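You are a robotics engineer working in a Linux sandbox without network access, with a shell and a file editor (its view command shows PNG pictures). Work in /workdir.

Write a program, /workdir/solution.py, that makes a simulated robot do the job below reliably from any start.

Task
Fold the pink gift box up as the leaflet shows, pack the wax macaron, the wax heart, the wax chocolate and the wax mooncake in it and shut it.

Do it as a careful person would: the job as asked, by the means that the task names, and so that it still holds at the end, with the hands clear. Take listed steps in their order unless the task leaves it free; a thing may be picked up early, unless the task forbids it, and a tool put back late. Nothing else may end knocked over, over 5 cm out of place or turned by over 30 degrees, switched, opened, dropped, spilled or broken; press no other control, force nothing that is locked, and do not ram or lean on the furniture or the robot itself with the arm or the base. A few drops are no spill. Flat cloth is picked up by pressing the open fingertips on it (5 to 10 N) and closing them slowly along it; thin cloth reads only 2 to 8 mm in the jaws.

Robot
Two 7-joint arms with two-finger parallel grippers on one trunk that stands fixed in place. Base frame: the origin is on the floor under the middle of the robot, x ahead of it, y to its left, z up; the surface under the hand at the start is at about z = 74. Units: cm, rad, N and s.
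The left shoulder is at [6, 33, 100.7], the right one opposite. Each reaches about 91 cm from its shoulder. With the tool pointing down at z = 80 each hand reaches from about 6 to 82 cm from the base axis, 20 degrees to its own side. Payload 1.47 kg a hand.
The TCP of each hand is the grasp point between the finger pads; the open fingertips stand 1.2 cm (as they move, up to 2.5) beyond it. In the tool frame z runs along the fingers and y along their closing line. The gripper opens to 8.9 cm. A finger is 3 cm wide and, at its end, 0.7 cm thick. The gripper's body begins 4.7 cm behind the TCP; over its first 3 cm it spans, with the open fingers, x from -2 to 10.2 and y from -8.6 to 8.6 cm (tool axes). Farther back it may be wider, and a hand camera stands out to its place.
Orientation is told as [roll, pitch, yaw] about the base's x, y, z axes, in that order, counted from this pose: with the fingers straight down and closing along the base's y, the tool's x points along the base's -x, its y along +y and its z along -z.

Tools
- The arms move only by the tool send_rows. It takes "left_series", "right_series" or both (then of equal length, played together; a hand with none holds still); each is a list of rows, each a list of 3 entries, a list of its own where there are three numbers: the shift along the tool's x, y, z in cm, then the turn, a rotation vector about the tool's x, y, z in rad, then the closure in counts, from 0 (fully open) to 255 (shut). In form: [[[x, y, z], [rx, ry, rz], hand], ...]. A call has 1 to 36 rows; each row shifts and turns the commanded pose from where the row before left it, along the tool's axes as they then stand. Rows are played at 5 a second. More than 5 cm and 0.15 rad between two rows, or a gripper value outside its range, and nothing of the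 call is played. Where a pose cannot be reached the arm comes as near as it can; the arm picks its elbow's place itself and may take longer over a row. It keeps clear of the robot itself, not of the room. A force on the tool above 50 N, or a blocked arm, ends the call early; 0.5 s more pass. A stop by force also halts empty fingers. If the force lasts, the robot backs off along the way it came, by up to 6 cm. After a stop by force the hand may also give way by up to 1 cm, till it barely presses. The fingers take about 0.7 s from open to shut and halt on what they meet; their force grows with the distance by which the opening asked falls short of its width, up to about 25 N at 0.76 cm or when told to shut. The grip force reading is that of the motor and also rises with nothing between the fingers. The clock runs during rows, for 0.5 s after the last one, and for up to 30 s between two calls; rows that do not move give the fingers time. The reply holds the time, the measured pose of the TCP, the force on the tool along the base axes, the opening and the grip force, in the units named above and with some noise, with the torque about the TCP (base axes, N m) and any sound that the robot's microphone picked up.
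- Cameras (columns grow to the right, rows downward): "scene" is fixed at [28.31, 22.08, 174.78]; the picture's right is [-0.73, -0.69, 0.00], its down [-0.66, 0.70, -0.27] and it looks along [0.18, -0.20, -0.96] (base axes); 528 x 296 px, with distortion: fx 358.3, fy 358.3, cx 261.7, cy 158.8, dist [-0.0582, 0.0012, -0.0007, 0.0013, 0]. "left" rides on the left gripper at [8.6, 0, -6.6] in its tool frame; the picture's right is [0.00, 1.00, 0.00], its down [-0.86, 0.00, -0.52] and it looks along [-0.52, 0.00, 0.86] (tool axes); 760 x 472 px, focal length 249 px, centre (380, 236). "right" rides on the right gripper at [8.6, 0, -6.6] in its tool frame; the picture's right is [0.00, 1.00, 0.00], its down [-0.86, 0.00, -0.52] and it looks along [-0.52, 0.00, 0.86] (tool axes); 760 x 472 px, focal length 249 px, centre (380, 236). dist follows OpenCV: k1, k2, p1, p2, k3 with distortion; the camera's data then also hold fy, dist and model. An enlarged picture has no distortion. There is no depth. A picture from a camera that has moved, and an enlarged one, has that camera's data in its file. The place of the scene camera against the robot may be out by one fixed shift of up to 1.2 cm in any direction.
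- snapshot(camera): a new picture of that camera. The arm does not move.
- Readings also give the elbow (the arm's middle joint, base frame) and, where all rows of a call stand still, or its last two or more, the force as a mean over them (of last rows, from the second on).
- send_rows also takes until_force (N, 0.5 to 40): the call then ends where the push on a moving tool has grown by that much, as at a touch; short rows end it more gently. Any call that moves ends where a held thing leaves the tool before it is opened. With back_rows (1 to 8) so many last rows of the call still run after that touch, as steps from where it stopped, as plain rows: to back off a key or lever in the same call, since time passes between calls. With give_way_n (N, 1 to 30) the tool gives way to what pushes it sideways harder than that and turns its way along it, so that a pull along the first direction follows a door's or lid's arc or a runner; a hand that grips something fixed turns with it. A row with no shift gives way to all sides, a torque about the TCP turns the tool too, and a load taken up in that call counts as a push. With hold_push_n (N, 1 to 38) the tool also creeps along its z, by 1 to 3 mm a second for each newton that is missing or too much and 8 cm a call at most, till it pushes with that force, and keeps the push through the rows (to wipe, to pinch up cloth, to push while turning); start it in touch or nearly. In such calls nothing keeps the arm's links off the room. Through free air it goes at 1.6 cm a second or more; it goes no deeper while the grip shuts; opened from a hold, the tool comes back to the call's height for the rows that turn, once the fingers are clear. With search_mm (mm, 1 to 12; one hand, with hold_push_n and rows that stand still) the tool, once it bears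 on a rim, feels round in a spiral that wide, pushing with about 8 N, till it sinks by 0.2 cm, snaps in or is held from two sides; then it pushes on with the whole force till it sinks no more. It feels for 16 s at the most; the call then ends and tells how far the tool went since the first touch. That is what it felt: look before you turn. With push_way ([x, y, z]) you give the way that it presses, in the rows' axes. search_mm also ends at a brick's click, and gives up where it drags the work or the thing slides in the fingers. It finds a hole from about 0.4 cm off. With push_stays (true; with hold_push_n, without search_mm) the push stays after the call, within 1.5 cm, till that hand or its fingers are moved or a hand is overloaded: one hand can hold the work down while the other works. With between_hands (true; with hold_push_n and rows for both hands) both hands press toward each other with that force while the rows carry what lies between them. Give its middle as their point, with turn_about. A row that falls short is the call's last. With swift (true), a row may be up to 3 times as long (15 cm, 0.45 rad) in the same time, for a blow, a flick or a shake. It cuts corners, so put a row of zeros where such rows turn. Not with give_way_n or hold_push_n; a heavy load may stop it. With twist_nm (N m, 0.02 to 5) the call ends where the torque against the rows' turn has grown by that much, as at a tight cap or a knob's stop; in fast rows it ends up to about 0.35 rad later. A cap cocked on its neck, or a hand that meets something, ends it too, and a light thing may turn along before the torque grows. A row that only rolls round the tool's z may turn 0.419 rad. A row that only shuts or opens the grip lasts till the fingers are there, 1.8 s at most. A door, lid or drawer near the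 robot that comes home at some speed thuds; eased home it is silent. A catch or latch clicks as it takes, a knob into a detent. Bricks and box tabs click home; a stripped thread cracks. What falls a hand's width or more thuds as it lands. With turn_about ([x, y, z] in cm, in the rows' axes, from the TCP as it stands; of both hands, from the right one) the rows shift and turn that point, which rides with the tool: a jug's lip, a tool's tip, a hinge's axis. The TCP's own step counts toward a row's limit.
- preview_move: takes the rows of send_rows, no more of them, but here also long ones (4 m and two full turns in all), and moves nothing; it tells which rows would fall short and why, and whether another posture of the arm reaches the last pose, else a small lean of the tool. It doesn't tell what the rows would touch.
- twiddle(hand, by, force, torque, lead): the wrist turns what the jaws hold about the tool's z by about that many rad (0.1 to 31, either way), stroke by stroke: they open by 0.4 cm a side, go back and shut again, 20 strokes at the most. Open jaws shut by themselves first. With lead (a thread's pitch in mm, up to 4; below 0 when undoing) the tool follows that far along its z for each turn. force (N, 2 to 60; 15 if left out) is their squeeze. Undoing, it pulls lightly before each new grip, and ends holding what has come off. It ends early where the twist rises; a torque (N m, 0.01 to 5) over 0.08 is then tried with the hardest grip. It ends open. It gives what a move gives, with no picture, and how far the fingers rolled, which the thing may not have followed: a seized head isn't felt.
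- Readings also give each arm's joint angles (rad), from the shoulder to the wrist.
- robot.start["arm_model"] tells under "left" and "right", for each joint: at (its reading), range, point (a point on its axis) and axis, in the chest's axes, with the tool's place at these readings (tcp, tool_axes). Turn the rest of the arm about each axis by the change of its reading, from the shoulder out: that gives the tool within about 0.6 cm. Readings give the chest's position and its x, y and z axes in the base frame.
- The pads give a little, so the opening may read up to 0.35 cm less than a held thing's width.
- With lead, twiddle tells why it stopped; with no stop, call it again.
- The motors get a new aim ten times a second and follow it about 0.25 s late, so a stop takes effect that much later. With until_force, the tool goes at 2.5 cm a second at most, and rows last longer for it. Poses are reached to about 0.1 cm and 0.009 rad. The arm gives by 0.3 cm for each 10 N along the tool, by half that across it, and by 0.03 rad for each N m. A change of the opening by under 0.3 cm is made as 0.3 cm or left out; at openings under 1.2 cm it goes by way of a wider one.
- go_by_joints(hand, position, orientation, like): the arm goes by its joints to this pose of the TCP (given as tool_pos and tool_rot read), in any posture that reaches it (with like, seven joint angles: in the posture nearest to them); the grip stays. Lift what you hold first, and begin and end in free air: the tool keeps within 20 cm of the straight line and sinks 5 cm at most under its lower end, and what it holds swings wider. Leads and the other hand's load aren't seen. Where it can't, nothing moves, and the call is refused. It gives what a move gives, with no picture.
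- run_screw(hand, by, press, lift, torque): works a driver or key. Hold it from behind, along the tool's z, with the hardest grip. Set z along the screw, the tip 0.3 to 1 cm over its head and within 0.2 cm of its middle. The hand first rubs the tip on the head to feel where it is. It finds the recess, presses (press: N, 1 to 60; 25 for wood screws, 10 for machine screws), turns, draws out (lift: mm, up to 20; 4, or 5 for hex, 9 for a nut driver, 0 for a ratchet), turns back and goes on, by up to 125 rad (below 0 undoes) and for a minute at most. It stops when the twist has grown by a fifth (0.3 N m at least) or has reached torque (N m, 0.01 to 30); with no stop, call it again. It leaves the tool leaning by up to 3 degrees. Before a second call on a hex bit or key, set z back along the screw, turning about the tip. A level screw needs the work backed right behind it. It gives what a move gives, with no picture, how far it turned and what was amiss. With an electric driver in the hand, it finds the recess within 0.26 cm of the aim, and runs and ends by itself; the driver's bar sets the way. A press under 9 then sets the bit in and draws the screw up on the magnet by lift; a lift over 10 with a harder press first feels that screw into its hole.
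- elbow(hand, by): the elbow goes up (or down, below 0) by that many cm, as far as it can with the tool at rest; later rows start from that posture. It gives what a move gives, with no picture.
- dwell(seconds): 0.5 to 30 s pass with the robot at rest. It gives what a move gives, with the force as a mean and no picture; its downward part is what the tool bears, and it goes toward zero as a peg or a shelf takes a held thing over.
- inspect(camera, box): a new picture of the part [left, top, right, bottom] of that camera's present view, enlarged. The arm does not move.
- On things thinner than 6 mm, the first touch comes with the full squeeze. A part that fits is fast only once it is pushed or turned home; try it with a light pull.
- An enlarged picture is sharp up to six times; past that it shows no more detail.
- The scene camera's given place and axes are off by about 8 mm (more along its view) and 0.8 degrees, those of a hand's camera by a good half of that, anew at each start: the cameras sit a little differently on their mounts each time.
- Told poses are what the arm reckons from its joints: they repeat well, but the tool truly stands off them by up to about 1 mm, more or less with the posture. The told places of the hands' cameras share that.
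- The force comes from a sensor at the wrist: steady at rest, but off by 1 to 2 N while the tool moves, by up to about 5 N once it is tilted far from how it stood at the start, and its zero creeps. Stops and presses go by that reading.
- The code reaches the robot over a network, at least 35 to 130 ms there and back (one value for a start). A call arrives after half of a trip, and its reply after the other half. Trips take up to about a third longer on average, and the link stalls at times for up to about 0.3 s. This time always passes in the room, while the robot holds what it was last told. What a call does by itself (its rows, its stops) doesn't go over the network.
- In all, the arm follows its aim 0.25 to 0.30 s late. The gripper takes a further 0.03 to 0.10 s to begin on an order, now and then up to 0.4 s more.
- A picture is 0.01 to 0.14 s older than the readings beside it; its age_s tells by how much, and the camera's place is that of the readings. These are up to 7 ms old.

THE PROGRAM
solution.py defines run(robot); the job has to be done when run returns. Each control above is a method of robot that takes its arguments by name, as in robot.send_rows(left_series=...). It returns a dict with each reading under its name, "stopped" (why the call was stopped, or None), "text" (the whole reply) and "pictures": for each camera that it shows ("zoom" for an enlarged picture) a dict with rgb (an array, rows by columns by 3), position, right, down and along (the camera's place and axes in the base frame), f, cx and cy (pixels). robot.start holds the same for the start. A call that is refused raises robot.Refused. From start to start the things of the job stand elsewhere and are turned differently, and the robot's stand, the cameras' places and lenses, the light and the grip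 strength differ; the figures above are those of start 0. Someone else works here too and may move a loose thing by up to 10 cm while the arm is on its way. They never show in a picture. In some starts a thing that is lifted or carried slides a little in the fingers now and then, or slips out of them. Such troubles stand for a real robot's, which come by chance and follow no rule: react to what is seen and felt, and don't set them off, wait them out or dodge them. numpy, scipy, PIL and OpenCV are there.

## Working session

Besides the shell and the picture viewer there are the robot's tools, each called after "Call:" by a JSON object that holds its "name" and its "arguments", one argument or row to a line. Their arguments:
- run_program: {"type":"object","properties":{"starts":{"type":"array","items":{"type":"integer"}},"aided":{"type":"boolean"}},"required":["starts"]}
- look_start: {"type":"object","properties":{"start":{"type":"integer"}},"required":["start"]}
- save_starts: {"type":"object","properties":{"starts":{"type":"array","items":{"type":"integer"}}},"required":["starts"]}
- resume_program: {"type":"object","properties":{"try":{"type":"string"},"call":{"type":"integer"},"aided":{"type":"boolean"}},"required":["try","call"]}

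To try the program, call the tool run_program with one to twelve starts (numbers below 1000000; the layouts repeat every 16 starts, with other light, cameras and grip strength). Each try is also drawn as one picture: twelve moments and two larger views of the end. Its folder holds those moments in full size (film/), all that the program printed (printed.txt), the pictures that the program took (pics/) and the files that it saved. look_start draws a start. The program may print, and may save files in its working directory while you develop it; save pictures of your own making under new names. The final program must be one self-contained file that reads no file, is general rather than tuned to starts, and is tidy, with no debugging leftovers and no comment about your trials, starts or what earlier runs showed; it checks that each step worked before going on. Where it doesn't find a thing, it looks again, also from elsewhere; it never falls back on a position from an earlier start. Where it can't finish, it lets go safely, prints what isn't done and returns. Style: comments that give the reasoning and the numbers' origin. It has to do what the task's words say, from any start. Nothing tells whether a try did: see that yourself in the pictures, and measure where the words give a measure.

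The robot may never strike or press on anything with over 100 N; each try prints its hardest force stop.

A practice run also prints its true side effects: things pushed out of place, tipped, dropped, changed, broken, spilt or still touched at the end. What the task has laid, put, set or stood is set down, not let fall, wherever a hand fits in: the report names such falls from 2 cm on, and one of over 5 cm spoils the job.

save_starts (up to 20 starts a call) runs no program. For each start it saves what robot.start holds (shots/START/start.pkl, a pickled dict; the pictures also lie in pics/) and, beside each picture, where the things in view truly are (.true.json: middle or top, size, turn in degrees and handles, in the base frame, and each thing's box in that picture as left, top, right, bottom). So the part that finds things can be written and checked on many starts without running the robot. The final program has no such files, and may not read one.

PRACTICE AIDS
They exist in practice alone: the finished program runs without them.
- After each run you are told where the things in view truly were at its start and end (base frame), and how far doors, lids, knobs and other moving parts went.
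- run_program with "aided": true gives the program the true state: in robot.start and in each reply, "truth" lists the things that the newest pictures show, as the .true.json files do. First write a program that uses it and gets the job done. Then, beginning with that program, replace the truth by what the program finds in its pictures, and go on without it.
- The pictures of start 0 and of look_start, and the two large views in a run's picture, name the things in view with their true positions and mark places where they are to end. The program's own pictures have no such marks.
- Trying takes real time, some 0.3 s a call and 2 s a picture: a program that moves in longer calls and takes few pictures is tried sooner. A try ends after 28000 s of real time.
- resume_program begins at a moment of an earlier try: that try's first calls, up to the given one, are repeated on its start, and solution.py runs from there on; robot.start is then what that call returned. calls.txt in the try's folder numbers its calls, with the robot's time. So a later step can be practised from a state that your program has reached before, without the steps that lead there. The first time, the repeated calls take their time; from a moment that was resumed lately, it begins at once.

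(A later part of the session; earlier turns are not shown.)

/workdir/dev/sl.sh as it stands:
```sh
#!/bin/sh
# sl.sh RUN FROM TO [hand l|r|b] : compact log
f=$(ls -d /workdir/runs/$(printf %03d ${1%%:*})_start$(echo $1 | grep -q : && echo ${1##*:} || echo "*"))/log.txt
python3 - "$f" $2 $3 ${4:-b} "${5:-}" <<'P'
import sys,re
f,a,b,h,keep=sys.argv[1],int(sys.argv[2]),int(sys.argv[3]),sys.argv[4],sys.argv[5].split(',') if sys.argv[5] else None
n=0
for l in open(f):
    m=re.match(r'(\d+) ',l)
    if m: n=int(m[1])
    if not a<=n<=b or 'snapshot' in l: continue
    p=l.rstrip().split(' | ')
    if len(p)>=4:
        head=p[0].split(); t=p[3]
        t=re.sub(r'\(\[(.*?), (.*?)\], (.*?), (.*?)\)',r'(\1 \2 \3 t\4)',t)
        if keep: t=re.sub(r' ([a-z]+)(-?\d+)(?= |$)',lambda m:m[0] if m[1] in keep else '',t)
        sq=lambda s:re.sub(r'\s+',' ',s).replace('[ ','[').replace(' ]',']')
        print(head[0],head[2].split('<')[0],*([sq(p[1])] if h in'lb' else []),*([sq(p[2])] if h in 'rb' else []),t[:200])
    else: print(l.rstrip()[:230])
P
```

```bash
cd /workdir; cat src/g_fold.py
```

```text
# ---------------------------------------------------------------------------- folding

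# A crease springs back to about 0.6 of the angle at which it has been held for 15 s (to 0.5
# without the wait), so every panel is folded well past where it is to stand.
SETTING_TIME = 15
ENDS = {"far": -1, "near": 1}


class Arc:
    """Points about a crease of the base, in the upright plane through the middle of its panel."""

    def __init__(self, crease, out, length):
        self.crease, self.out, self.length = crease, out, length

    def __call__(self, more, angle, rise=0.0):
        """That much farther from the crease than the panel's edge is, and that much higher."""
        return self.crease + (self.length + more) * self.radial(angle) + rise * Z

    def radial(self, angle):
        return self.out * cos(angle) + Z * sin(angle)


def hold_base(bench, hand):
    """Press the base on the table with the hand leant far away, to leave the other its room."""
    point, lean = (vec(0, -1, 1.1), -33) if hand.side > 0 else (vec(0, 2.5, 1.1), 36)
    axes = leaning(0, lean, -hand.side * Y)
    hand.travel(point + vec(0, -4 * hand.side, 11), axes)
    bench.refine([hand])
    hand.press(point, axes, 20)


def drag_up(bench, hand, arc, camera, push, stride, roll):
    """Carry a flat panel's cut edge up on the pad by friction. Returns the angle reached.

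    No finger gets under 0.3 cm of card, but a pad that presses on the cut edge, toward the
    crease, takes it along. The push is kept up by feel along the arc. With `roll`, one corner
    of the pad takes the edge, and the hand then rolls so that the other comes down behind it.
    """
    holder, out = bench.holder, arc.out
    upright = turn(Z, roll / 4) @ leaning(*5 * out[:2], camera)
    hand.to(arc(0.6, 0, 2.5), upright, 4.4)
    hand.tare()
    hand.to(arc(0.6, 0, -0.15), step=0.5)
    hand.to(arc(-0.5, 0, -0.15), step=0.25)
    gripping, reached = False, 0
    for _ in range(40):
        tip = hand.tip - arc.crease
        angle = heading((tip @ out, tip[2]))
        radial, force = arc.radial(angle), hand.force
        if (gripping and reached > 3 and force @ radial < 1.5) or tip @ radial < arc.length - 1.5:
            break  # the edge has slid off the pad
        reached = angle
        if angle > 40:
            break
        lack = push * (1 if angle < 25 else 0.9) - force @ radial
        inward = np.clip(lack / 13, -0.2, 0.4)
        if gripping and lack < 2.5:
            step, inward = stride, inward + stride ** 2 / arc.length
        else:  # first take the fingertip's weight off the table
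            step = 0 if gripping else 0.05 * np.clip(force[2] - 2, -2, 4)
            gripping |= lack < 1.2 and force[2] < 4.5
        rolled = turn(out, roll * np.clip(angle / 12, 0, 1)) @ upright
        corner = 1.4 * (hand.pose[1][:, 0] @ bench.box.axes - rolled[:, 0])  # it is to stay put
        goal = hand.goal + arc.radial(angle + 90) * step - radial * inward + corner
        # The table's friction bears 4 N of the push, and the holding hand the rest.
        borne = -out * max(0, min(push, force @ out + 3) - 4)
        bench.move({hand: [hand.at(goal, rolled)], holder: [holder.trimmed(borne)]}, step=0.7)
    away = [arc(0.1, 0.9 * reached, 0.1), arc(0.8, 0.7 * reached, 0.3), arc(0.8, 0, 1.5)]
    bench.move({hand: list(map(hand.at, away)), holder: [holder.trimmed()]}, step=0.7)
    return reached


def lift_edge(bench, hand, arc, camera, push, stride, roll=0):
    """Raise a panel that lies flat, and end with the pad's face behind its edge."""
    hand.pad = out = arc.out
    # An edge that slips off early stays a little raised, which gives the next pass a better hold.
    if not any(drag_up(bench, hand, arc, camera, push, stride, roll) > 36 for _ in range(4)):
        raise Trouble("the edge does not come up")
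    hand.to(arc(0.7, 0, 1), leaning(*12 * out[:2], camera))
    hand.to(arc(0.4, 0, 0.2), step=0.7)
    touched, stride = False, min(arc.length / 4, 2.2)
    for _ in range(30):
        tip, felt = hand.tip - arc.crease, hand.force @ out
        if tip[2] > 0.55 * arc.length - 1.1 or (felt < 0.7 if touched else tip @ out < 0.7 * arc.length):
            break
        touched |= felt > 2
        inward = np.clip((0.65 * push - felt) / 15 + 0.12 * stride * touched, 0, 0.5 * stride)
        hand.by(0.28 * stride * touched * Z - inward * out)


def fold_sides(bench):
    """Leaflet step 2: both sides up."""
    box, hand = bench.box, bench.right
    hold_base(bench, bench.left)
    for end, sign in ENDS.items():
        if box[end + " side"] > 66:
            continue
        hand.pad = np.zeros(3)
        hand.along([vec(0, 12, 12), vec(12 * sign, 3, 10)])
        bench.refine([hand])
        arc = Arc(vec(7.65 * sign, 1, 0), sign * X, 3.95)
        if box[end + " side"] < 35:
            lift_edge(bench, hand, arc, Y, 10, 0.4)
            hand.along([arc(0, 75, -0.8), arc(0, 90, -0.8), arc(0, 60, -0.8), arc(0.3, 35, -0.3),
                        arc(0.3, 20, 3)], step=0.8)
        # An open finger curls under a push on its back, so the rest is done with shut ones,
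        # whose middle is 0.55 cm from their back.
        arc.crease = arc.crease + 0.55 * arc.out
        hand.pad = np.zeros(3)
        hand.to(arc(0.3, 20, 3), leaning(0, 0, Y), 0.0)
        # The ears meet the flat walls at 135 degrees; the side follows the finger to about 143.
        hand.along([arc(0.2, 20)] + [arc(0, angle, -0.7) for angle in range(36, 91, 6)]
                   + [arc(-0.7, angle, 0.15 - 0.15 * cos(angle)) for angle in (100, 112, 123, 135)])
        hand.along([arc(-0.7, angle, 0.28) for angle in (142, 149, 156)], step=0.25)
        bench.wait(SETTING_TIME)
        hand.along([arc(-0.75, angle, 0.2) for angle in (140, 125, 110, 95, 85)]
                   + [arc(-0.35, 75, -0.3), arc(0.65, 60, -0.3), arc(0.65, 60, 4)])
        box[end + " side"], box[end + " back ear"], box[end + " front ear"] = 85, -16, -16


def fold_ears(bench):
    """Leaflet step 3: all four ears in, each swept round by the hand on its own side."""
    box = bench.box
    for hand, wall in ((bench.right, "back"), (bench.left, "front")):
        way = -hand.side
        due = [end for end in ENDS if box[f"{end} {wall} ear"] < 60]
        if not due:
            continue
        hand.travel(vec(0, 13 * way, 12), leaning(0, 0, way * Y))
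        hold_base(bench, bench.other(hand))
        for end in due:
            sign = ENDS[end]

            def behind(angle, gap=0.0, height=0.65):
                """Where the shut fingers touch the ear's back, 3.6 cm from its crease."""
                along = vec(-sign * sin(angle), way * cos(angle), 0)
                back = vec(sign * cos(angle), way * sin(angle), 0)
                bulk = max(abs(back) @ [0.55, 1.55, 0], abs(back) @ [1.25, 0.75, 0])  # pad or rib
                return vec(7.65 * sign, 5.6 * way, height) + 3.6 * along + (bulk + HALF + gap) * back

            # The ear was bent outward while its side was folded, by up to 28 degrees.
            gap = max(2.1, 0.7 - 4.5 * sin(box[f"{end} {wall} ear"]))
            hand.to(behind(0, gap, 7))
            bench.refine([hand])
            hand.along([behind(0, gap, 7), behind(0, gap)]
                       + [behind(angle) for angle in (*range(0, 91, 10), 100, 114, 128, 142, 156)])
            # Below 80 degrees, an ear would sit on the rising wall and block it.
            bench.wait(SETTING_TIME / 3)
            hand.along([behind(angle) for angle in np.linspace(156, 60, 8)]
                       + [behind(60, 0.5), behind(60, 0.5, 7), vec(0, 13 * way, 12)])
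            box[f"{end} {wall} ear"] = 84
        bench.other(hand).rise(12)


def on_inner_wall(angle, reach):
    """A point on the back of the inner wall, turned that far over the upright front wall."""
    top = min(angle, 90)
    crease = vec(0, -5.9 + 0.7 * sin(top), 4.05 + 0.7 * cos(top))
    return crease + reach * vec(0, sin(angle), cos(angle)) + HALF * vec(0, -cos(angle), sin(angle))


def raise_front(bench):
    """Leaflet step 4: the front wall up."""
    hand, arc = bench.left, Arc(-5.9 * Y, -Y, 8.3)
    hand.travel(vec(0, -14, 10), leaning(0, 0, -X))
    hold_base(bench, bench.right)
    bench.refine([hand])
    # Its three panels curl as they rise, which would tilt the edge off the pad's tip.
    lift_edge(bench, hand, arc, -X, 6.5, 1.2, roll=-15)
    hand.along([arc(0, angle, -1) + 0.25 * min(1, 3 - angle / 30) * Y for angle in range(38, 91, 4)])
    # The same pad starts the two upper creases, which the jaws alone could not.
    hand.to(hand.goal, width=2.8)
    hand.along([on_inner_wall(angle, 2.9) for angle in (10, 20, 30, 40, 50, 60, 45, 30, 15)]
               + [vec(0, -8, 7.3), vec(0, -13.5, 10.3)])
    bench.box["front wall"], bench.box["wall top"] = 47, 17


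def roll_front(bench):
    """Leaflet step 5: the front wall rolled over the ears until its tabs click."""
    box, hand = bench.box, bench.left
    hand.travel(vec(0, -12, 12), leaning(0, 0, -Y))
    hold_base(bench, bench.right)
    # Sides that lean out lift the ears' corners into the wall top's way, so set them upright.
    for sign in ENDS.values():
        hand.along([vec(11 * sign, -2, 10), vec(10.5 * sign, -2, 3)])
        hand.to(vec(8.45 * sign, -2, 3), step=0.5)
        hand.along([vec(10.5 * sign, -2, 3), vec(10.5 * sign, -2, 10)], step=1.5)
    box["far side"] = box["near side"] = 85
    hand.to(vec(0, -14, 11), leaning(0, 0, -X))
    bench.refine([hand])
    # The inner finger brings the wall up again. Then the outer one keeps it upright, while
    # the inner one rolls the rest over it.
    arc = Arc(-5.9 * Y, -Y, 7.0)
    hand.pad = Y
    hand.to(arc(2.5, 40, 2), leaning(0, -48, -X), 2.5)
    hand.along([arc(2, 33), arc(0, 40), arc(0, 55), arc(0, 70)])
    hand.to(vec(0, -6, 6.8), width=5.0, step=1)
    for angle in (30, 45, 60, 75, 90, 105, 120, 130, 140):
        point = on_inner_wall(angle, 3)
        jaws = point - vec(0, -6.1, min(2.2, point[2]))
        lean, width = (48, 5.0) if angle <= 60 else (heading(jaws[1:]), norm(jaws))
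        hand.to(point, leaning(0, -lean, -X), width)
    # Pushed on its face, the inner wall would jam with its tabs on the base. Pushed on its
    # lower edge, just over the base, it lifts the wall top and carries them to their slots.
    for v, z in [(-3.5, 1.35), (-3.5, 0.9)] + [(v, 0.45) for v in np.linspace(-3.5, -5.6, 6)]:
        hand.to(vec(0, v, z), leaning(0, 0, -X), v + 6.1)
        # The jaws lag by 0.2 cm, and by up to 0.55 once the tabs are on the base. More means
        # that the edge has slid up the pad, where further squeezing would bend it out of shape.
        if hand.read("width") - (v + 6.1) > (0.9 if v < -3.6 else 0.45):
            hand.to(vec(0, -1, 1), width=OPEN)
            raise Trouble("the inner wall is wedged between the jaws")
    hand.pad = np.zeros(3)
    for width in (1.25, 1.6, 2.4):
        hand.to(vec(0, -5.5, 0.45), width=width)
    if hand.read("finger_force") > 2.5:
        hand.to(vec(0, -6, 1), width=OPEN)
        raise Trouble("the tabs did not reach their slots")
    hand.by(5.5 * Z)
    box["front wall"] = box["wall top"] = box["inner wall"] = 90
    for end in ENDS:
        box[end + " side"] = box[end + " front ear"] = 89
    press_ridge(bench)


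def press_ridge(bench):
    """Press the wall top level, which clicks the tabs home. Level, it is 4.2 cm high."""
    hand, holder = bench.left, bench.holder
    hand.press(vec(0, -5.55, 4.2), leaning(0, 0, -X), 30)
    bench.holder = holder
    height = hand.tip[2]
    hand.by(2 * Z, step=0.4)
    if not 3.8 < height < 4.35:
        raise Trouble("the tabs did not go home")
```

```bash
cd /workdir; sh dev/sl.sh 88:25 195 232 l fw,wt,iw,fs,ns,ffe,nfe
```

```text
195 swing:706 l [0.02 -13.63 10.32] F[-0.3 0.6 0.2] w2.80 (49.2 0.4 -180.0 t0) fw48 wt12 nfe89 ffe89
196 rise:700 l [0.07 -12.25 12.04] F[-0.2 0.2 -0.4] w2.80 (49.2 0.4 -180.0 t0) fw48 wt12 nfe89 ffe89
197 swing:706 l [-0.07 -8.06 11.99] F[-0.2 0.4 -0.3] w2.80 (49.2 0.4 -180.0 t0) fw48 wt12 nfe89 fs76 ffe89
198 swing:710 l [0.01 -8.01 11.98] F[-0.2 0.2 -0.2] w0.00 (49.2 0.4 -180.0 t0) fw48 wt12 nfe89 fs76 ffe89
## look 200 stand_by:954 s0.96 [49.26  0.19  0.42] err [ 0.06 -0.21  0.42] fw49/48 wt12/12 iw-1/1
201 swing:706 l [-0.06 -11.99 11.94] F[-0.3 0.5 0.4] w0.00 (49.2 0.4 -180.0 t0) fw48 wt12 nfe89 ffe89
202 swing:706 l [-0.05 -12.03 11.94] F[-0.3 0.6 0.1] w0.00 (49.2 0.4 -180.0 t0) fw48 wt12 nfe89 fs76 ffe89
look 203 hold_base:1259<roll_front:1413 s0.89 [49.29  0.09  0.57] err [ 0.09 -0.31  0.57]
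204 press:721 l [-0.05 -12.14 11.94] F[-0.3 0.5 0.] w0.00 (49.2 0.4 -180.0 t0) fw48 wt12 ns77 nfe89 fs76 ffe89
205 press:723 l [-0.04 -12.14 11.94] F[-0.3 0.3 -0.1] w0.00 (49.3 0.4 -180.0 t0) fw48 wt12 ns77 nfe89 fs76 ffe89
206 bear_down:732 l [-0.03 -12.14 11.95] F[-0.3 0.4 0.1] w0.00 (49.3 0.4 -180.0 t0) fw48 wt12 ns77 nfe89 fs76 ffe89
207 bear_down:732 l [-0.01 -12.14 11.96] F[-0.4 0.4 0.1] w0.00 (49.3 0.4 -180.0 t0) fw48 wt12 ns77 nfe89 fs76 ffe89
208 bear_down:732 l [-0.02 -12.14 11.96] F[-0.3 0.2 0.1] w0.00 (49.3 0.4 -180.0 t0) fw48 wt12 ns77 nfe89 fs76 ffe89
209 bear_down:732 l [-0.02 -12.14 11.96] F[-0.4 0.3 0.2] w0.00 (49.3 0.4 -180.0 t0) fw48 wt12 ns77 nfe89 fs76 ffe89
210 roll_front:1416 l [-10.47 -2. 3.07] F[0.1 0.1 -0.1] w0.00 (49.3 0.4 -180.0 t0) fw48 wt12 ns77 nfe89 fs76 ffe89
211 roll_front:1417 l [-8.46 -2.06 3.15] F[-0.6 -0.7 1.9] w0.00 (49.3 0.4 -180.0 t0) fw48 wt12 ns77 nfe89 fs91 ffe89
212 roll_front:1418 l [-10.43 -2.01 10.01] F[-0.1 0.2 -0.2] w0.00 (49.3 0.4 -180.0 t0) fw48 wt12 ns77 nfe89 fs72 ffe89
213 roll_front:1416 l [10.6 -2.01 3.05] F[-0.2 0.4 -0.4] w0.00 (49.3 0.4 -180.0 t0) fw48 wt12 ns77 nfe89 fs72 ffe89
214 roll_front:1417 l [8.58 -1.95 3.15] F[1.6 0.5 2.3] w0.00 (49.3 0.4 -180.0 t0) fw48 wt12 ns92 nfe89 fs72 ffe89
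215 roll_front:1418 l [10.59 -2.02 10.07] F[-0.4 0.1 -0.1] w0.00 (49.3 0.4 -180.0 t0) fw48 wt12 ns75 nfe89 fs72 ffe89
216 roll_front:1420 l [0.12 -14.05 11.02] F[-0.1 0.2 -0.6] w0.00 (49.3 0.4 -180.0 t0) fw48 wt12 ns75 nfe89 fs72 ffe89
look 217 roll_front:1421 s0.83 [49.45  0.3   0.65] err [ 0.15 -0.1   0.65]
218 roll_front:1426 l [0.15 -13.16 8.12] F[0.1 0.5 -0.4] w2.48 (49.3 0.4 -180.0 t0) fw48 wt12 ns75 nfe89 fs72 ffe89
219 roll_front:1427 l [0.08 -8.32 6.68] F[-0.5 -0.6 -0.7] w2.48 (49.3 0.4 -180.0 t0) fw69 wt14 iw2 ns75 nfe89 fs72 ffe89
220 roll_front:1428 l [0.16 -6.01 6.82] F[0.6 -0.9 0.2] w4.96 (49.3 0.4 -180.0 t0) fw86 wt16 iw3 ns75 nfe89 fs72 ffe89
221 roll_front:1433 l [0.11 -4.26 7.41] F[-0.5 -1.5 -0.8] w4.96 (49.3 0.4 -180.0 t0) fw93 wt21 iw6 ns75 nfe100 fs72 ffe98
222 roll_front:1433 l [0.08 -3.43 6.92] F[-0.7 -1.1 1.1] w5.00 (49.3 0.4 -180.0 t0) fw95 wt28 iw9 ns75 nfe110 fs72 ffe106
223 roll_front:1433 l [0.11 -2.78 6.24] F[-0.5 -0.8 3.6] w5.08 (49.3 0.4 -180.0 t0) fw95 wt38 iw12 ns75 nfe112 fs72 ffe108
224 roll_front:1433 l [0.1 -2.37 5.4] F[-0.2 -1.4 3.9] w4.84 (49.3 0.4 -180.0 t0) fw96 wt50 iw13 ns74 nfe117 fs75 ffe115
225 roll_front:1433 l [0.09 -2.16 4.84] F[2.8 -2.7 10.1] w4.48 (49.3 0.4 -180.0 t0) fw96 wt46 iw29 ns76 nfe118 fs76 ffe117
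226 roll_front:1433 l [0.07 -2. 4.45] F[4.8 -1. 16.] w4.28 (49.3 0.4 -180.0 t0) fw95 wt36 iw48 ns76 nfe116 fs76 ffe115
227 roll_front:1433 l [0.07 -2.1 4.06] F[6.8 -1.7 22.6] w4.20 (49.3 0.4 -180.0 t0) fw95 wt28 iw62 ns77 nfe115 fs77 ffe114
228 roll_front:1433 l [0.06 -2.16 3.77] F[7.3 -0.4 24.3] w4.36 (49.3 0.4 -180.0 t0) fw95 wt26 iw67 ns77 nfe115 fs77 ffe114
229 roll_front:1433 l [0.06 -2.39 3.72] F[10. -0.5 30.] w4.28 (49.4 0.4 -180.0 t0) fw94 wt26 iw69 ns78 nfe115 fs78 ffe114
230 roll_front:1437 l [0.03 -2.37 3.07] F[6.6 6.7 25.4] w5.12 (49.4 0.4 -180.0 t0) fw94 wt25 iw71 ns79 nfe114 fs79 ffe113
231 roll_front:1441 l [0.03 -0.01 2.39] F[3. 6.9 18.1] w8.48 (49.4 0.4 -180.0 t0) fw94 wt30 iw66 ns80 nfe116 fs80 ffe114
## Trying again, since the inner wall is wedged between the jaws
232 rise:700 l [-0.12 -0.29 2.21] F[1. 4.2 15.7] w8.44 (49.5 0.8 -179.0 t0) fw94 wt31 iw67 ns81 nfe116 fs81 ffe114
```

```bash
cd /workdir; for s in 16 17 18 19 21 22 24 30; do echo == $s; grep '^##' runs/088_start$s/log.txt | cut -c1-170 | grep -v '^## places'; done
```

```text
== 16
## survey edge 38.0 [ 49.61  -2.02 193.46] mac[52.3 24.8][0.1 0.1] hea[64.5 36.1][-0.1 -0.1] cho[ 62.1 -28.5][0.1 0.1] moo[ 43.4 -27.6][ 0.1 -0. ]
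## plan 16 right mooncake [ 43.5 -27.7] -> [ 42.8 -28.8] pick 8 put 6 lean 0
##   ! 105 drag_up:1298<<genexpr>:1308 stopped in row 1 (right hand): the held thing left the tool; the commanded pose is now the measured one
##   ! 114 drag_up:1298<<genexpr>:1308 stopped in row 1 (right hand): the held thing left the tool; the commanded pose is now the measured one
## look 146 stand_by:954 s0.97 [47.97  0.41  1.4 ] err [0.07 0.01 0.4 ] fs84/83 fbe-7/-6 ffe-6/-6 ns87/87 nbe-13/-13 nfe-14/-13
## look 192 stand_by:954 s0.96 [47.82  0.38  1.45] err [ 0.12 -0.02  0.45] fs77/78 ns83/83 fbe88/88 ffe90/89 nbe89/89 nfe90/89
## look 237 stand_by:954 s0.95 [47.52  0.16  1.54] err [ 0.12 -0.04  0.54] fw49/47 wt13/14 iw-1/1
## look 296 stand_by:954 s0.85 [47.69  0.23  1.64] err [0.09 0.03 0.64] fw88/89 wt89/90 iw90/89
## plan 298 right chocolate [ 61.9 -28.3] -> [57.6 12.4] pick -19 put -93 lean 0
## plan 321 right mooncake [ 43.  -28.9] -> [42.8 12.4] pick 16 put 20 lean 0
## look 366 stand_by:954 s0.93 [47.68  0.13  1.85] err [ 0.08  0.03 -0.15] bw45/0 lid1/1
## look 425 stand_by:954 s0.91 [47.73  0.01  1.87] err [ 0.13  0.01 -0.13] bw41/45 lid2/0 fw97/96 nw98/96 fla37/38
## plan 426 left macaron [52.2 24.8] -> [51.  -2.9] pick 79 put 91 lean 0
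## plan 432 left macaron [54.7 25.6] -> [51.  -2.9] pick 91 put 91 lean 0
## plan 436 left macaron [60.6 27.8] -> [51.  -2.9] pick 94 put 91 lean 0
## plan 453 left heart [64.4 36. ] -> [44.6 -3.2] pick 82 put 92 lean 0
## plan 471 left chocolate [57.7 12.5] -> [50.6  1.9] pick 87 put 92 lean 0
## plan 488 left mooncake [42.6 12.2] -> [44.4  1.5] pick 70 put 92 lean 12
##   ! 531 step:1634<shut_lid:1645 stopped in row 1 (right hand): the held thing left the tool; the commanded pose is now the measured one
##   ! 536 step:1634<shut_lid:1645 stopped in row 1 (right hand): the held thing left the tool; the commanded pose is now the measured one
##   ! 543 shut_lid:1647 stopped in row 2 (right hand): the held thing left the tool; the commanded pose is now the measured one
## look 570 stand_by:954 s0.78 [47.46  0.99  2.87] err [ 0.16 -0.21  0.87] bw88/87 lid91/93 fla86/85
## The box is folded, packed and shut.
## end calls 574 clock 959.7 real 1315
== 17
## survey edge 28.0 [ 43.94  -6.62 167.66] mac[34.3 20.6][-0.   0.2] hea[45.8 23.7][-0.3 -0. ] cho[ 40.8 -44. ][0.  0.1] moo[ 67.8 -28.8][0.1 0.2]
## look 123 stand_by:954 s0.96 [46.24 -0.11  0.37] err [0.04 0.09 0.37] fs88/84 fbe-6/-2 ffe-6/-3 ns87/87 nbe-17/-17 nfe-17/-17
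## look 169 stand_by:954 s0.95 [46.02 -0.14  0.39] err [0.02 0.16 0.39] fs78/79 ns80/81 fbe89/89 ffe90/89 nbe89/89 nfe90/89
## look 212 stand_by:954 s0.95 [45.82 -0.32  0.34] err [0.02 0.08 0.34] fw48/47 wt13/13 iw0/1
##   ! 241 roll_front:1433 stopped in row 1 (left hand): the held thing left the tool; the commanded pose is now the measured one
## look 276 stand_by:954 s0.87 [46.13 -0.24  0.46] err [0.13 0.06 0.46] fw88/89 wt89/90 iw90/88
## plan 278 right chocolate [ 41.2 -44.1] -> [41.2 12.4] pick 17 put 97 lean 0
## plan 301 right mooncake [ 67.5 -28.4] -> [53.6 12.4] pick 104 put 103 lean 0
## look 347 stand_by:954 s0.93 [46.13 -0.28  1.05] err [0.03 0.22 0.05] bw45/0 lid2/1
## look 406 stand_by:954 s0.90 [46.16 -0.36  1.23] err [0.06 0.14 0.23] bw41/45 lid3/0 fw99/98 nw97/96 fla37/37
## plan 407 left macaron [34.1 20.5] -> [49.4 -3.3] pick 95 put 91 lean 0
## plan 424 left heart [45.9 23.5] -> [43.  -3.6] pick -13 put 91 lean 0
## plan 441 left chocolate [41.4 12.1] -> [49.1  1.5] pick 97 put 91 lean 0
## plan 458 left mooncake [53.5 12.4] -> [42.9  1.1] pick 96 put 91 lean 0
##   ! 500 step:1634<shut_lid:1645 stopped in row 1 (right hand): the held thing left the tool; the commanded pose is now the measured one
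##   ! 505 step:1634<shut_lid:1645 stopped in row 1 (right hand): the held thing left the tool; the commanded pose is now the measured one
##   ! 512 shut_lid:1647 stopped in row 2 (right hand): the held thing left the tool; the commanded pose is now the measured one
## look 541 stand_by:954 s0.78 [45.75  0.88  2.81] err [0.15 0.08 0.81] bw85/87 lid94/94 fla86/84
## The box is folded, packed and shut.
## end calls 545 clock 908.5 real 1270
== 18
## survey edge 38.0 [ 48.95  -5.91 177.35] mac[53.1 21.4][-0.2 -0.3] hea[70.1 13.4][ 0.3 -0.2] cho[ 51.6 -36.8][0.3 0.2] moo[ 69.8 -29.7][0.2 0.2]
##   ! 82 drag_up:1298<<genexpr>:1308 stopped in row 1 (right hand): the held thing left the tool; the commanded pose is now the measured one
## look 114 stand_by:954 s0.96 [47.84  1.07  0.59] err [0.04 0.07 0.59] fs84/84 fbe-6/-7 ffe-6/-7 ns87/86 nbe-14/-13 nfe-13/-13
## look 159 stand_by:954 s0.95 [47.73  0.97  0.65] err [0.03 0.07 0.65] fs78/78 ns82/82 fbe89/88 ffe90/89 nbe90/90 nfe91/91
## look 203 stand_by:954 s0.95 [47.55  0.83  0.58] err [0.05 0.03 0.58] fw48/46 wt13/14 iw-1/1
##   ! 233 roll_front:1433 stopped in row 1 (left hand): the held thing left the tool; the commanded pose is now the measured one
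##   ! 241 roll_front:1433 stopped in row 1 (left hand): the held thing left the tool; the commanded pose is now the measured one
##   ! 248 roll_front:1437 stopped in row 1 (left hand): the held thing left the tool; the commanded pose is now the measured one
## look 282 stand_by:954 s0.86 [47.56  1.14  2.32] err [0.06 0.04 0.32] fw88/89 wt89/90 iw90/89
## plan 284 right chocolate [ 51.7 -36.9] -> [57.6 12.8] pick -2 put -3 lean 0
## plan 307 right mooncake [ 69.5 -29.4] -> [65.6  4.4] pick 3 put 2 lean 12
## look 352 stand_by:954 s0.92 [47.56  1.03  3.19] err [0.06 0.03 0.19] bw46/0 lid1/1
##   ! 372 fold_wing:1556<fold_lid_edges:1594 stopped in row 7 (right hand): the held thing left the tool; the commanded pose is now the measured one
## look 412 stand_by:954 s0.91 [47.99  1.04  4.63] err [ 0.09 -0.06  0.63] bw41/45 lid0/0 fw99/97 nw97/96 fla38/38
## plan 413 left macaron [53.1 21.6] -> [51.4 -1.7] pick 96 put 94 lean 0
## plan 430 left heart [70.2 13.6] -> [44.9 -2.5] pick 123 put 94 lean 0
## plan 448 left chocolate [57.4 12.5] -> [50.7  3.1] pick 87 put 94 lean 0
## plan 465 left mooncake [65.2  4.4] -> [44.5  2.3] pick 114 put 94 lean 0
##   ! 508 step:1634<shut_lid:1645 stopped in row 1 (right hand): the held thing left the tool; the commanded pose is now the measured one
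##   ! 519 shut_lid:1647 stopped in row 2 (right hand): the held thing left the tool; the commanded pose is now the measured one
## look 548 stand_by:954 s0.76 [47.61  2.05  6.19] err [0.21 0.05 1.19] bw86/87 lid93/93 fla83/84
## The box is folded, packed and shut.
## end calls 552 clock 914.0 real 1268
== 19
## survey edge 47.75 [ 65.95 -15.45 168.05] mac[55.5  5.7][0. 0.] hea[74.3  8.2][-0.2  0.1] cho[ 53.2 -43. ][-0.1 -0.1] moo[ 75.4 -29.5][-0.  -0.1]
## plan 16 left macaron [55.4  5.8] -> [60.8 15.2] pick -18 put -17 lean 0
## plan 38 right mooncake [ 75.2 -29.3] -> [ 74.8 -39.2] pick -16 put -20 lean 12
##   ! 136 drag_up:1298<<genexpr>:1308 stopped in row 1 (right hand): the held thing left the tool; the commanded pose is now the measured one
## look 168 stand_by:954 s0.96 [52.97 -4.43  0.18] err [-0.13 -0.03  0.18] fs88/84 fbe-6/-1 ffe-6/-1 ns86/86 nbe-14/-13 nfe-14/-13
## plan 170 left macaron [60.8 15.2] -> [62.4 16.4] pick -18 put -16 lean 0
## plan 180 left macaron [60.8 15.1] -> [62.4 16.4] pick -18 put -16 lean 0
## plan 183 left macaron [67.5  7.8] -> [68.  13.2] pick -22 put -17 lean 0
## look 262 stand_by:954 s0.96 [57.72 -4.01  0.32] err [-0.08 -0.01  0.32] fs77/78 ns79/78 fbe88/88 ffe90/88 nbe90/90 nfe90/90
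## look 307 stand_by:954 s0.95 [57.52 -4.09  0.09] err [-0.08 -0.09  0.09] fw47/47 wt12/12 iw-1/1
##   ! 338 roll_front:1437 stopped in row 1 (left hand): the held thing left the tool; the commanded pose is now the measured one
## Trying again, since the inner wall is wedged between the jaws
## look 365 stand_by:954 s0.89 [57.16 -4.16  1.22] err [-0.04 -0.06  0.22] fw89/89 wt90/81 iw90/98
## look 426 stand_by:954 s0.90 [56.88 -3.73  3.82] err [-0.02 -0.03 -0.18] fw89/89 wt90/94 iw90/85
## plan 428 left heart [74.3  8.2] -> [73.6 19.2] pick 30 put 33 lean 24
## plan 450 right chocolate [ 53.3 -43.1] -> [52.4 12.4] pick -21 put 0 lean 0
## plan 473 right mooncake [ 74.7 -39. ] -> [51.6 18.8] pick 85 put 93 lean 0
## look 535 stand_by:954 s0.92 [57.11  0.75  0.1 ] err [-0.09 -0.05  0.1 ] bw45/0 lid1/1
##   ! 555 fold_wing:1556<fold_lid_edges:1594 stopped in row 7 (right hand): the held thing left the tool; the commanded pose is now the measured one
##   ! 558 fold_wing:1558<fold_lid_edges:1594 stopped in row 3 (right hand): the held thing left the tool; the commanded pose is now the measured one
## look 596 stand_by:954 s0.90 [57.66  0.71  2.17] err [-0.04 -0.09  0.17] bw40/44 lid1/0 fw98/100 nw95/95 fla39/38
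## plan 597 left macaron [68.  13.3] -> [61.  -2.2] pick 112 put 92 lean 0
## plan 614 left heart [74.1 19.3] -> [54.6 -2.4] pick 118 put 92 lean -12
## plan 631 left chocolate [52.3 12.4] -> [60.7  2.7] pick 89 put 92 lean 0
## plan 648 left mooncake [51.6 18.9] -> [54.5  2.3] pick 92 put 92 lean 12
##   ! 696 step:1634<shut_lid:1645 stopped in row 1 (right hand): the held thing left the tool; the commanded pose is now the measured one
##   ! 703 shut_lid:1647 stopped in row 2 (right hand): the held thing left the tool; the commanded pose is now the measured one
## look 731 stand_by:954 s0.86 [57.47  1.96  2.49] err [-0.03  0.06  0.49] bw85/87 lid95/94 fla86/83
## The box is folded, packed and shut.
## end calls 735 clock 1201.6 real 1438
== 21
## survey edge 37.75 [ 51.83   0.97 211.16] mac[66.8 23.9][ 0.  -0.1] hea[45.1 20.2][ 0.3 -0.1] cho[ 65.4 -26.2][-0.3 -0.1] moo[ 54.  -24.5][-0.2 -0.1]
## plan 16 right mooncake [ 54.  -24.6] -> [ 54.4 -27.6] pick 39 put 36 lean 0
##   ! 115 drag_up:1298<<genexpr>:1308 stopped in row 1 (right hand): the held thing left the tool; the commanded pose is now the measured one
## look 147 stand_by:954 s0.98 [43.95  0.31 -0.17] err [-0.15  0.01 -0.17] fs87/84 fbe2/-9 ffe-6/-9 ns86/86 nbe-12/-12 nfe-13/-12
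## look 204 stand_by:954 s0.95 [47.59 -0.1   0.51] err [-0.11  0.   -0.49] fs78/78 ns77/77 fbe88/88 ffe91/88 nbe90/90 nfe91/90
## look 248 stand_by:954 s0.94 [47.4  -0.27  0.32] err [-0.1  -0.07  0.32] fw48/47 wt12/12 iw-1/1
##   ! 277 roll_front:1433 stopped in row 1 (left hand): the held thing left the tool; the commanded pose is now the measured one
##   ! 284 roll_front:1437 stopped in row 1 (left hand): the held thing left the tool; the commanded pose is now the measured one
## look 315 stand_by:954 s0.84 [47.36 -0.21  1.4 ] err [-0.14 -0.01 -0.6 ] fw88/89 wt88/89 iw90/90
## plan 317 right chocolate [ 65.6 -25.9] -> [57.6 12.4] pick 136 put 86 lean 0
## plan 339 right mooncake [ 54.4 -27.5] -> [42.4 12.4] pick 36 put 36 lean 0
## look 385 stand_by:954 s0.89 [47.34 -0.24  1.37] err [-0.06  0.06  0.37] bw45/0 lid1/1
##   ! 424 fold_wing:1558<fold_lid_edges:1594 stopped in row 3 (right hand): the held thing left the tool; the commanded pose is now the measured one
## look 445 stand_by:954 s0.89 [47.32 -0.4   1.19] err [-0.08  0.    0.19] bw41/45 lid-1/0 fw98/96 nw100/99 fla39/38
## plan 446 left macaron [66.8 24.1] -> [50.6 -3.3] pick 131 put 91 lean 0
## plan 464 left heart [45.2 20.4] -> [44.2 -3.5] pick 32 put 91 lean 0
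## plan 481 left chocolate [57.6 12.3] -> [50.4  1.5] pick 86 put 90 lean 0
## plan 498 left mooncake [42.3 12.5] -> [44.2  1.1] pick 60 put 90 lean 24
## look 577 stand_by:954 s0.82 [46.94  0.62  1.79] err [-0.06  0.02 -0.21] bw85/87 lid91/94 fla83/84
## The box is folded, packed and shut.
## end calls 581 clock 964.0 real 1255
== 22
## survey edge 43.0 [ 58.81   0.78 180.4 ] mac[56.8 24.3][-0.1  0.1] hea[70.2 27.6][-0.2  0.4] cho[ 62.4 -31.1][-0.2 -0. ] moo[ 54.9 -28.8][-0.2  0. ]
##   ! 81 drag_up:1298<<genexpr>:1308 stopped in row 1 (right hand): the held thing left the tool; the commanded pose is now the measured one
##   ! 91 drag_up:1298<<genexpr>:1308 stopped in row 1 (right hand): the held thing left the tool; the commanded pose is now the measured one
## look 124 stand_by:954 s0.95 [51.69 -0.08  0.88] err [-0.11  0.12 -0.12] fs84/86 fbe-6/-10 ffe-6/-10 ns85/85 nbe-7/-7 nfe-8/-7
## look 169 stand_by:954 s0.95 [51.55 -0.02  0.91] err [-0.05  0.08 -0.09] fs78/78 ns79/79 fbe88/88 ffe90/88 nbe89/90 nfe90/89
## look 213 stand_by:954 s0.94 [51.3  -0.16  0.85] err [-0.1   0.04 -0.15] fw48/47 wt12/12 iw-1/1
##   ! 244 roll_front:1433 stopped in row 1 (left hand): the held thing left the tool; the commanded pose is now the measured one
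##   ! 250 roll_front:1437 stopped in row 1 (left hand): the held thing left the tool; the commanded pose is now the measured one
## look 284 stand_by:954 s0.87 [51.27  0.1   2.25] err [-0.03  0.1  -0.75] fw88/89 wt89/90 iw90/89
## plan 286 right chocolate [ 62.4 -31.1] -> [57.6 12.4] pick 82 put -3 lean 0
## plan 309 right mooncake [ 54.9 -28.8] -> [47.6 12.4] pick 34 put 32 lean 0
## look 355 stand_by:954 s0.93 [51.24  0.14  2.06] err [-0.06  0.14  0.06] bw44/0 lid1/1
## look 414 stand_by:954 s0.92 [51.17  0.08  1.78] err [-0.03  0.18 -0.22] bw41/45 lid0/0 fw98/97 nw97/97 fla38/38
## plan 415 left macaron [56.9 24.4] -> [54.5 -2.8] pick 30 put 91 lean 0
## plan 433 left heart [70.3 27.7] -> [48.1 -3.2] pick 25 put 91 lean 0
## plan 451 left chocolate [57.6 12.3] -> [54.1  2. ] pick 86 put 91 lean 0
## plan 468 left mooncake [47.7 12.5] -> [48.   1.6] pick 63 put 91 lean 12
##   ! 521 shut_lid:1647 stopped in row 2 (right hand): the held thing left the tool; the commanded pose is now the measured one
## look 550 stand_by:954 s0.77 [50.69  1.35  2.63] err [-0.01  0.05 -0.37] bw86/87 lid94/93 fla79/84
## The box is folded, packed and shut.
## end calls 554 clock 965.5 real 1268
== 24
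## survey edge 42.75 [ 64.4    5.   188.72] mac[57.  24.8][0.1 0. ] hea[67.9 28.5][0.3 0.5] cho[ 52.9 -19.2][0.1 0.2] moo[ 46.1 -16.1][0.  0.1]
## plan 16 right chocolate [ 52.7 -19.4] -> [ 52.8 -28.4] pick -59 put 5 lean 0
## plan 22 right chocolate [ 52.1 -17.3] -> [ 52.  -28.4] pick -57 put 5 lean 0
## plan 25 right chocolate [ 50.8 -13.4] -> [ 50.8 -28.4] pick 32 put 95 lean 0
## plan 47 right mooncake [ 46.  -16.5] -> [ 58.8 -28. ] pick 32 put 35 lean 0
##   ! 147 drag_up:1298<<genexpr>:1308 stopped in row 1 (right hand): the held thing left the tool; the commanded pose is now the measured one
## look 179 stand_by:954 s0.96 [52.18  0.23  0.2 ] err [-0.02  0.13  0.2 ] fs84/79 fbe2/-9 ffe-11/-9 ns88/87 nbe-13/-13 nfe-14/-13
## look 225 stand_by:954 s0.94 [52.01  0.29  0.38] err [0.01 0.09 0.38] fs78/79 ns80/80 fbe89/89 ffe90/88 nbe91/91 nfe89/89
## look 269 stand_by:954 s0.94 [51.8   0.19  0.37] err [0.   0.09 0.37] fw48/47 wt13/13 iw-1/1
##   ! 299 roll_front:1437 stopped in row 1 (left hand): the held thing left the tool; the commanded pose is now the measured one
## look 334 stand_by:954 s0.87 [51.68  0.64  3.02] err [-0.02  0.14  0.02] fw86/89 wt89/90 iw90/89
## plan 336 right chocolate [ 50.9 -28.3] -> [47.6 12.4] pick 6 put 2 lean 0
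## plan 359 right mooncake [ 59.  -27.9] -> [57.6 12.8] pick 35 put 41 lean 0
## look 405 stand_by:954 s0.91 [51.69  0.64  2.95] err [ 0.09  0.14 -0.05] bw45/0 lid1/1
## look 464 stand_by:954 s0.89 [51.69  0.63  2.69] err [ 0.09  0.13 -0.31] bw39/45 lid3/0 fw97/96 nw98/97 fla37/38
## plan 465 left macaron [56.9 24.9] -> [55.  -2.2] pick 90 put 92 lean 0
## plan 483 left heart [67.9 28.3] -> [48.6 -2.7] pick 105 put 92 lean 0
##   ! 492 bring:1165<put_down:1186 stopped in row 17 (left hand): the held thing left the tool; the commanded pose is now the measured one
## seek 505 heart
## plan 506 left heart [57.6 21.5] -> [48.6 -2.6] pick 7 put 92 lean 0
## plan 523 left chocolate [47.6 12.4] -> [54.6  2.6] pick 92 put 92 lean 0
## plan 540 left mooncake [57.5 12.8] -> [48.4  2. ] pick 98 put 92 lean 12
##   ! 589 step:1634<shut_lid:1646 stopped in row 1 (right hand): the held thing left the tool; the commanded pose is now the measured one
##   ! 595 shut_lid:1647 stopped in row 2 (right hand): the held thing left the tool; the commanded pose is now the measured one
## look 624 stand_by:954 s0.77 [51.41  1.79  3.71] err [0.21 0.09 0.71] bw85/87 lid94/93 fla86/84
## The box is folded, packed and shut.
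## end calls 628 clock 1042.7 real 1331
== 30
## survey edge 43.5 [ 63.31   4.57 160.21] mac[72.1 28.7][0.2 0.2] hea[57.3 25.9][0.3 0.5] cho[ 54.  -22.5][0.1 0.1] moo[ 56.2 -28.9][0.1 0. ]
## plan 16 right chocolate [ 54.  -22.7] -> [ 48.8 -28.4] pick 9 put -23 lean 0
##   ! 103 drag_up:1298<<genexpr>:1308 stopped in row 1 (right hand): the held thing left the tool; the commanded pose is now the measured one
## look 136 stand_by:954 s0.96 [49.77 -0.37 -0.85] err [0.07 0.13 0.15] fs86/84 fbe-9/-8 ffe-6/-8 ns88/87 nbe-14/-13 nfe-15/-13
## look 195 stand_by:954 s0.96 [53.37  0.03  0.34] err [0.07 0.13 0.34] fs78/79 ns80/80 fbe89/90 ffe91/89 nbe88/89 nfe91/90
## look 240 stand_by:954 s0.95 [53.07 -0.13  0.36] err [0.07 0.07 0.36] fw47/46 wt14/14 iw0/1
##   ! 268 roll_front:1433 stopped in row 1 (left hand): the held thing left the tool; the commanded pose is now the measured one
##   ! 275 roll_front:1437 stopped in row 1 (left hand): the held thing left the tool; the commanded pose is now the measured one
## look 308 stand_by:954 s0.86 [52.99  0.14  1.98] err [ 0.09  0.04 -0.02] fw88/89 wt89/91 iw90/88
## plan 310 right chocolate [ 49.  -28.4] -> [48.  12.4] pick -23 put 2 lean 0
## plan 333 right mooncake [ 56.4 -28.9] -> [57.2 12.4] pick 14 put 11 lean 0
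## look 379 stand_by:954 s0.91 [52.98  0.05  1.86] err [ 0.08  0.05 -0.14] bw45/0 lid1/1
##   ! 399 fold_wing:1556<fold_lid_edges:1594 stopped in row 7 (right hand): the held thing left the tool; the commanded pose is now the measured one
## look 439 stand_by:954 s0.90 [53.43 -0.1   2.78] err [ 0.13  0.1  -0.22] bw41/45 lid1/0 fw97/96 nw98/97 fla36/37
## plan 440 left macaron [71.9 28.7] -> [56.8 -2.9] pick 66 put 92 lean 0
## plan 457 left heart [57.  25.7] -> [50.4 -3.4] pick 11 put 93 lean 0
## plan 474 left chocolate [48.3 12.3] -> [56.4  1.9] pick 92 put 93 lean 0
## plan 491 left mooncake [57.1 12.5] -> [50.2  1.3] pick 98 put 93 lean -12
##   ! 534 step:1634<shut_lid:1645 stopped in row 1 (right hand): the held thing left the tool; the commanded pose is now the measured one
##   ! 545 shut_lid:1647 stopped in row 2 (right hand): the held thing left the tool; the commanded pose is now the measured one
## look 573 stand_by:954 s0.83 [53.14  0.96  3.82] err [0.14 0.06 0.82] bw86/87 lid94/93 fla83/84
## The box is folded, packed and shut.
## end calls 577 clock 965.7 real 1304
```

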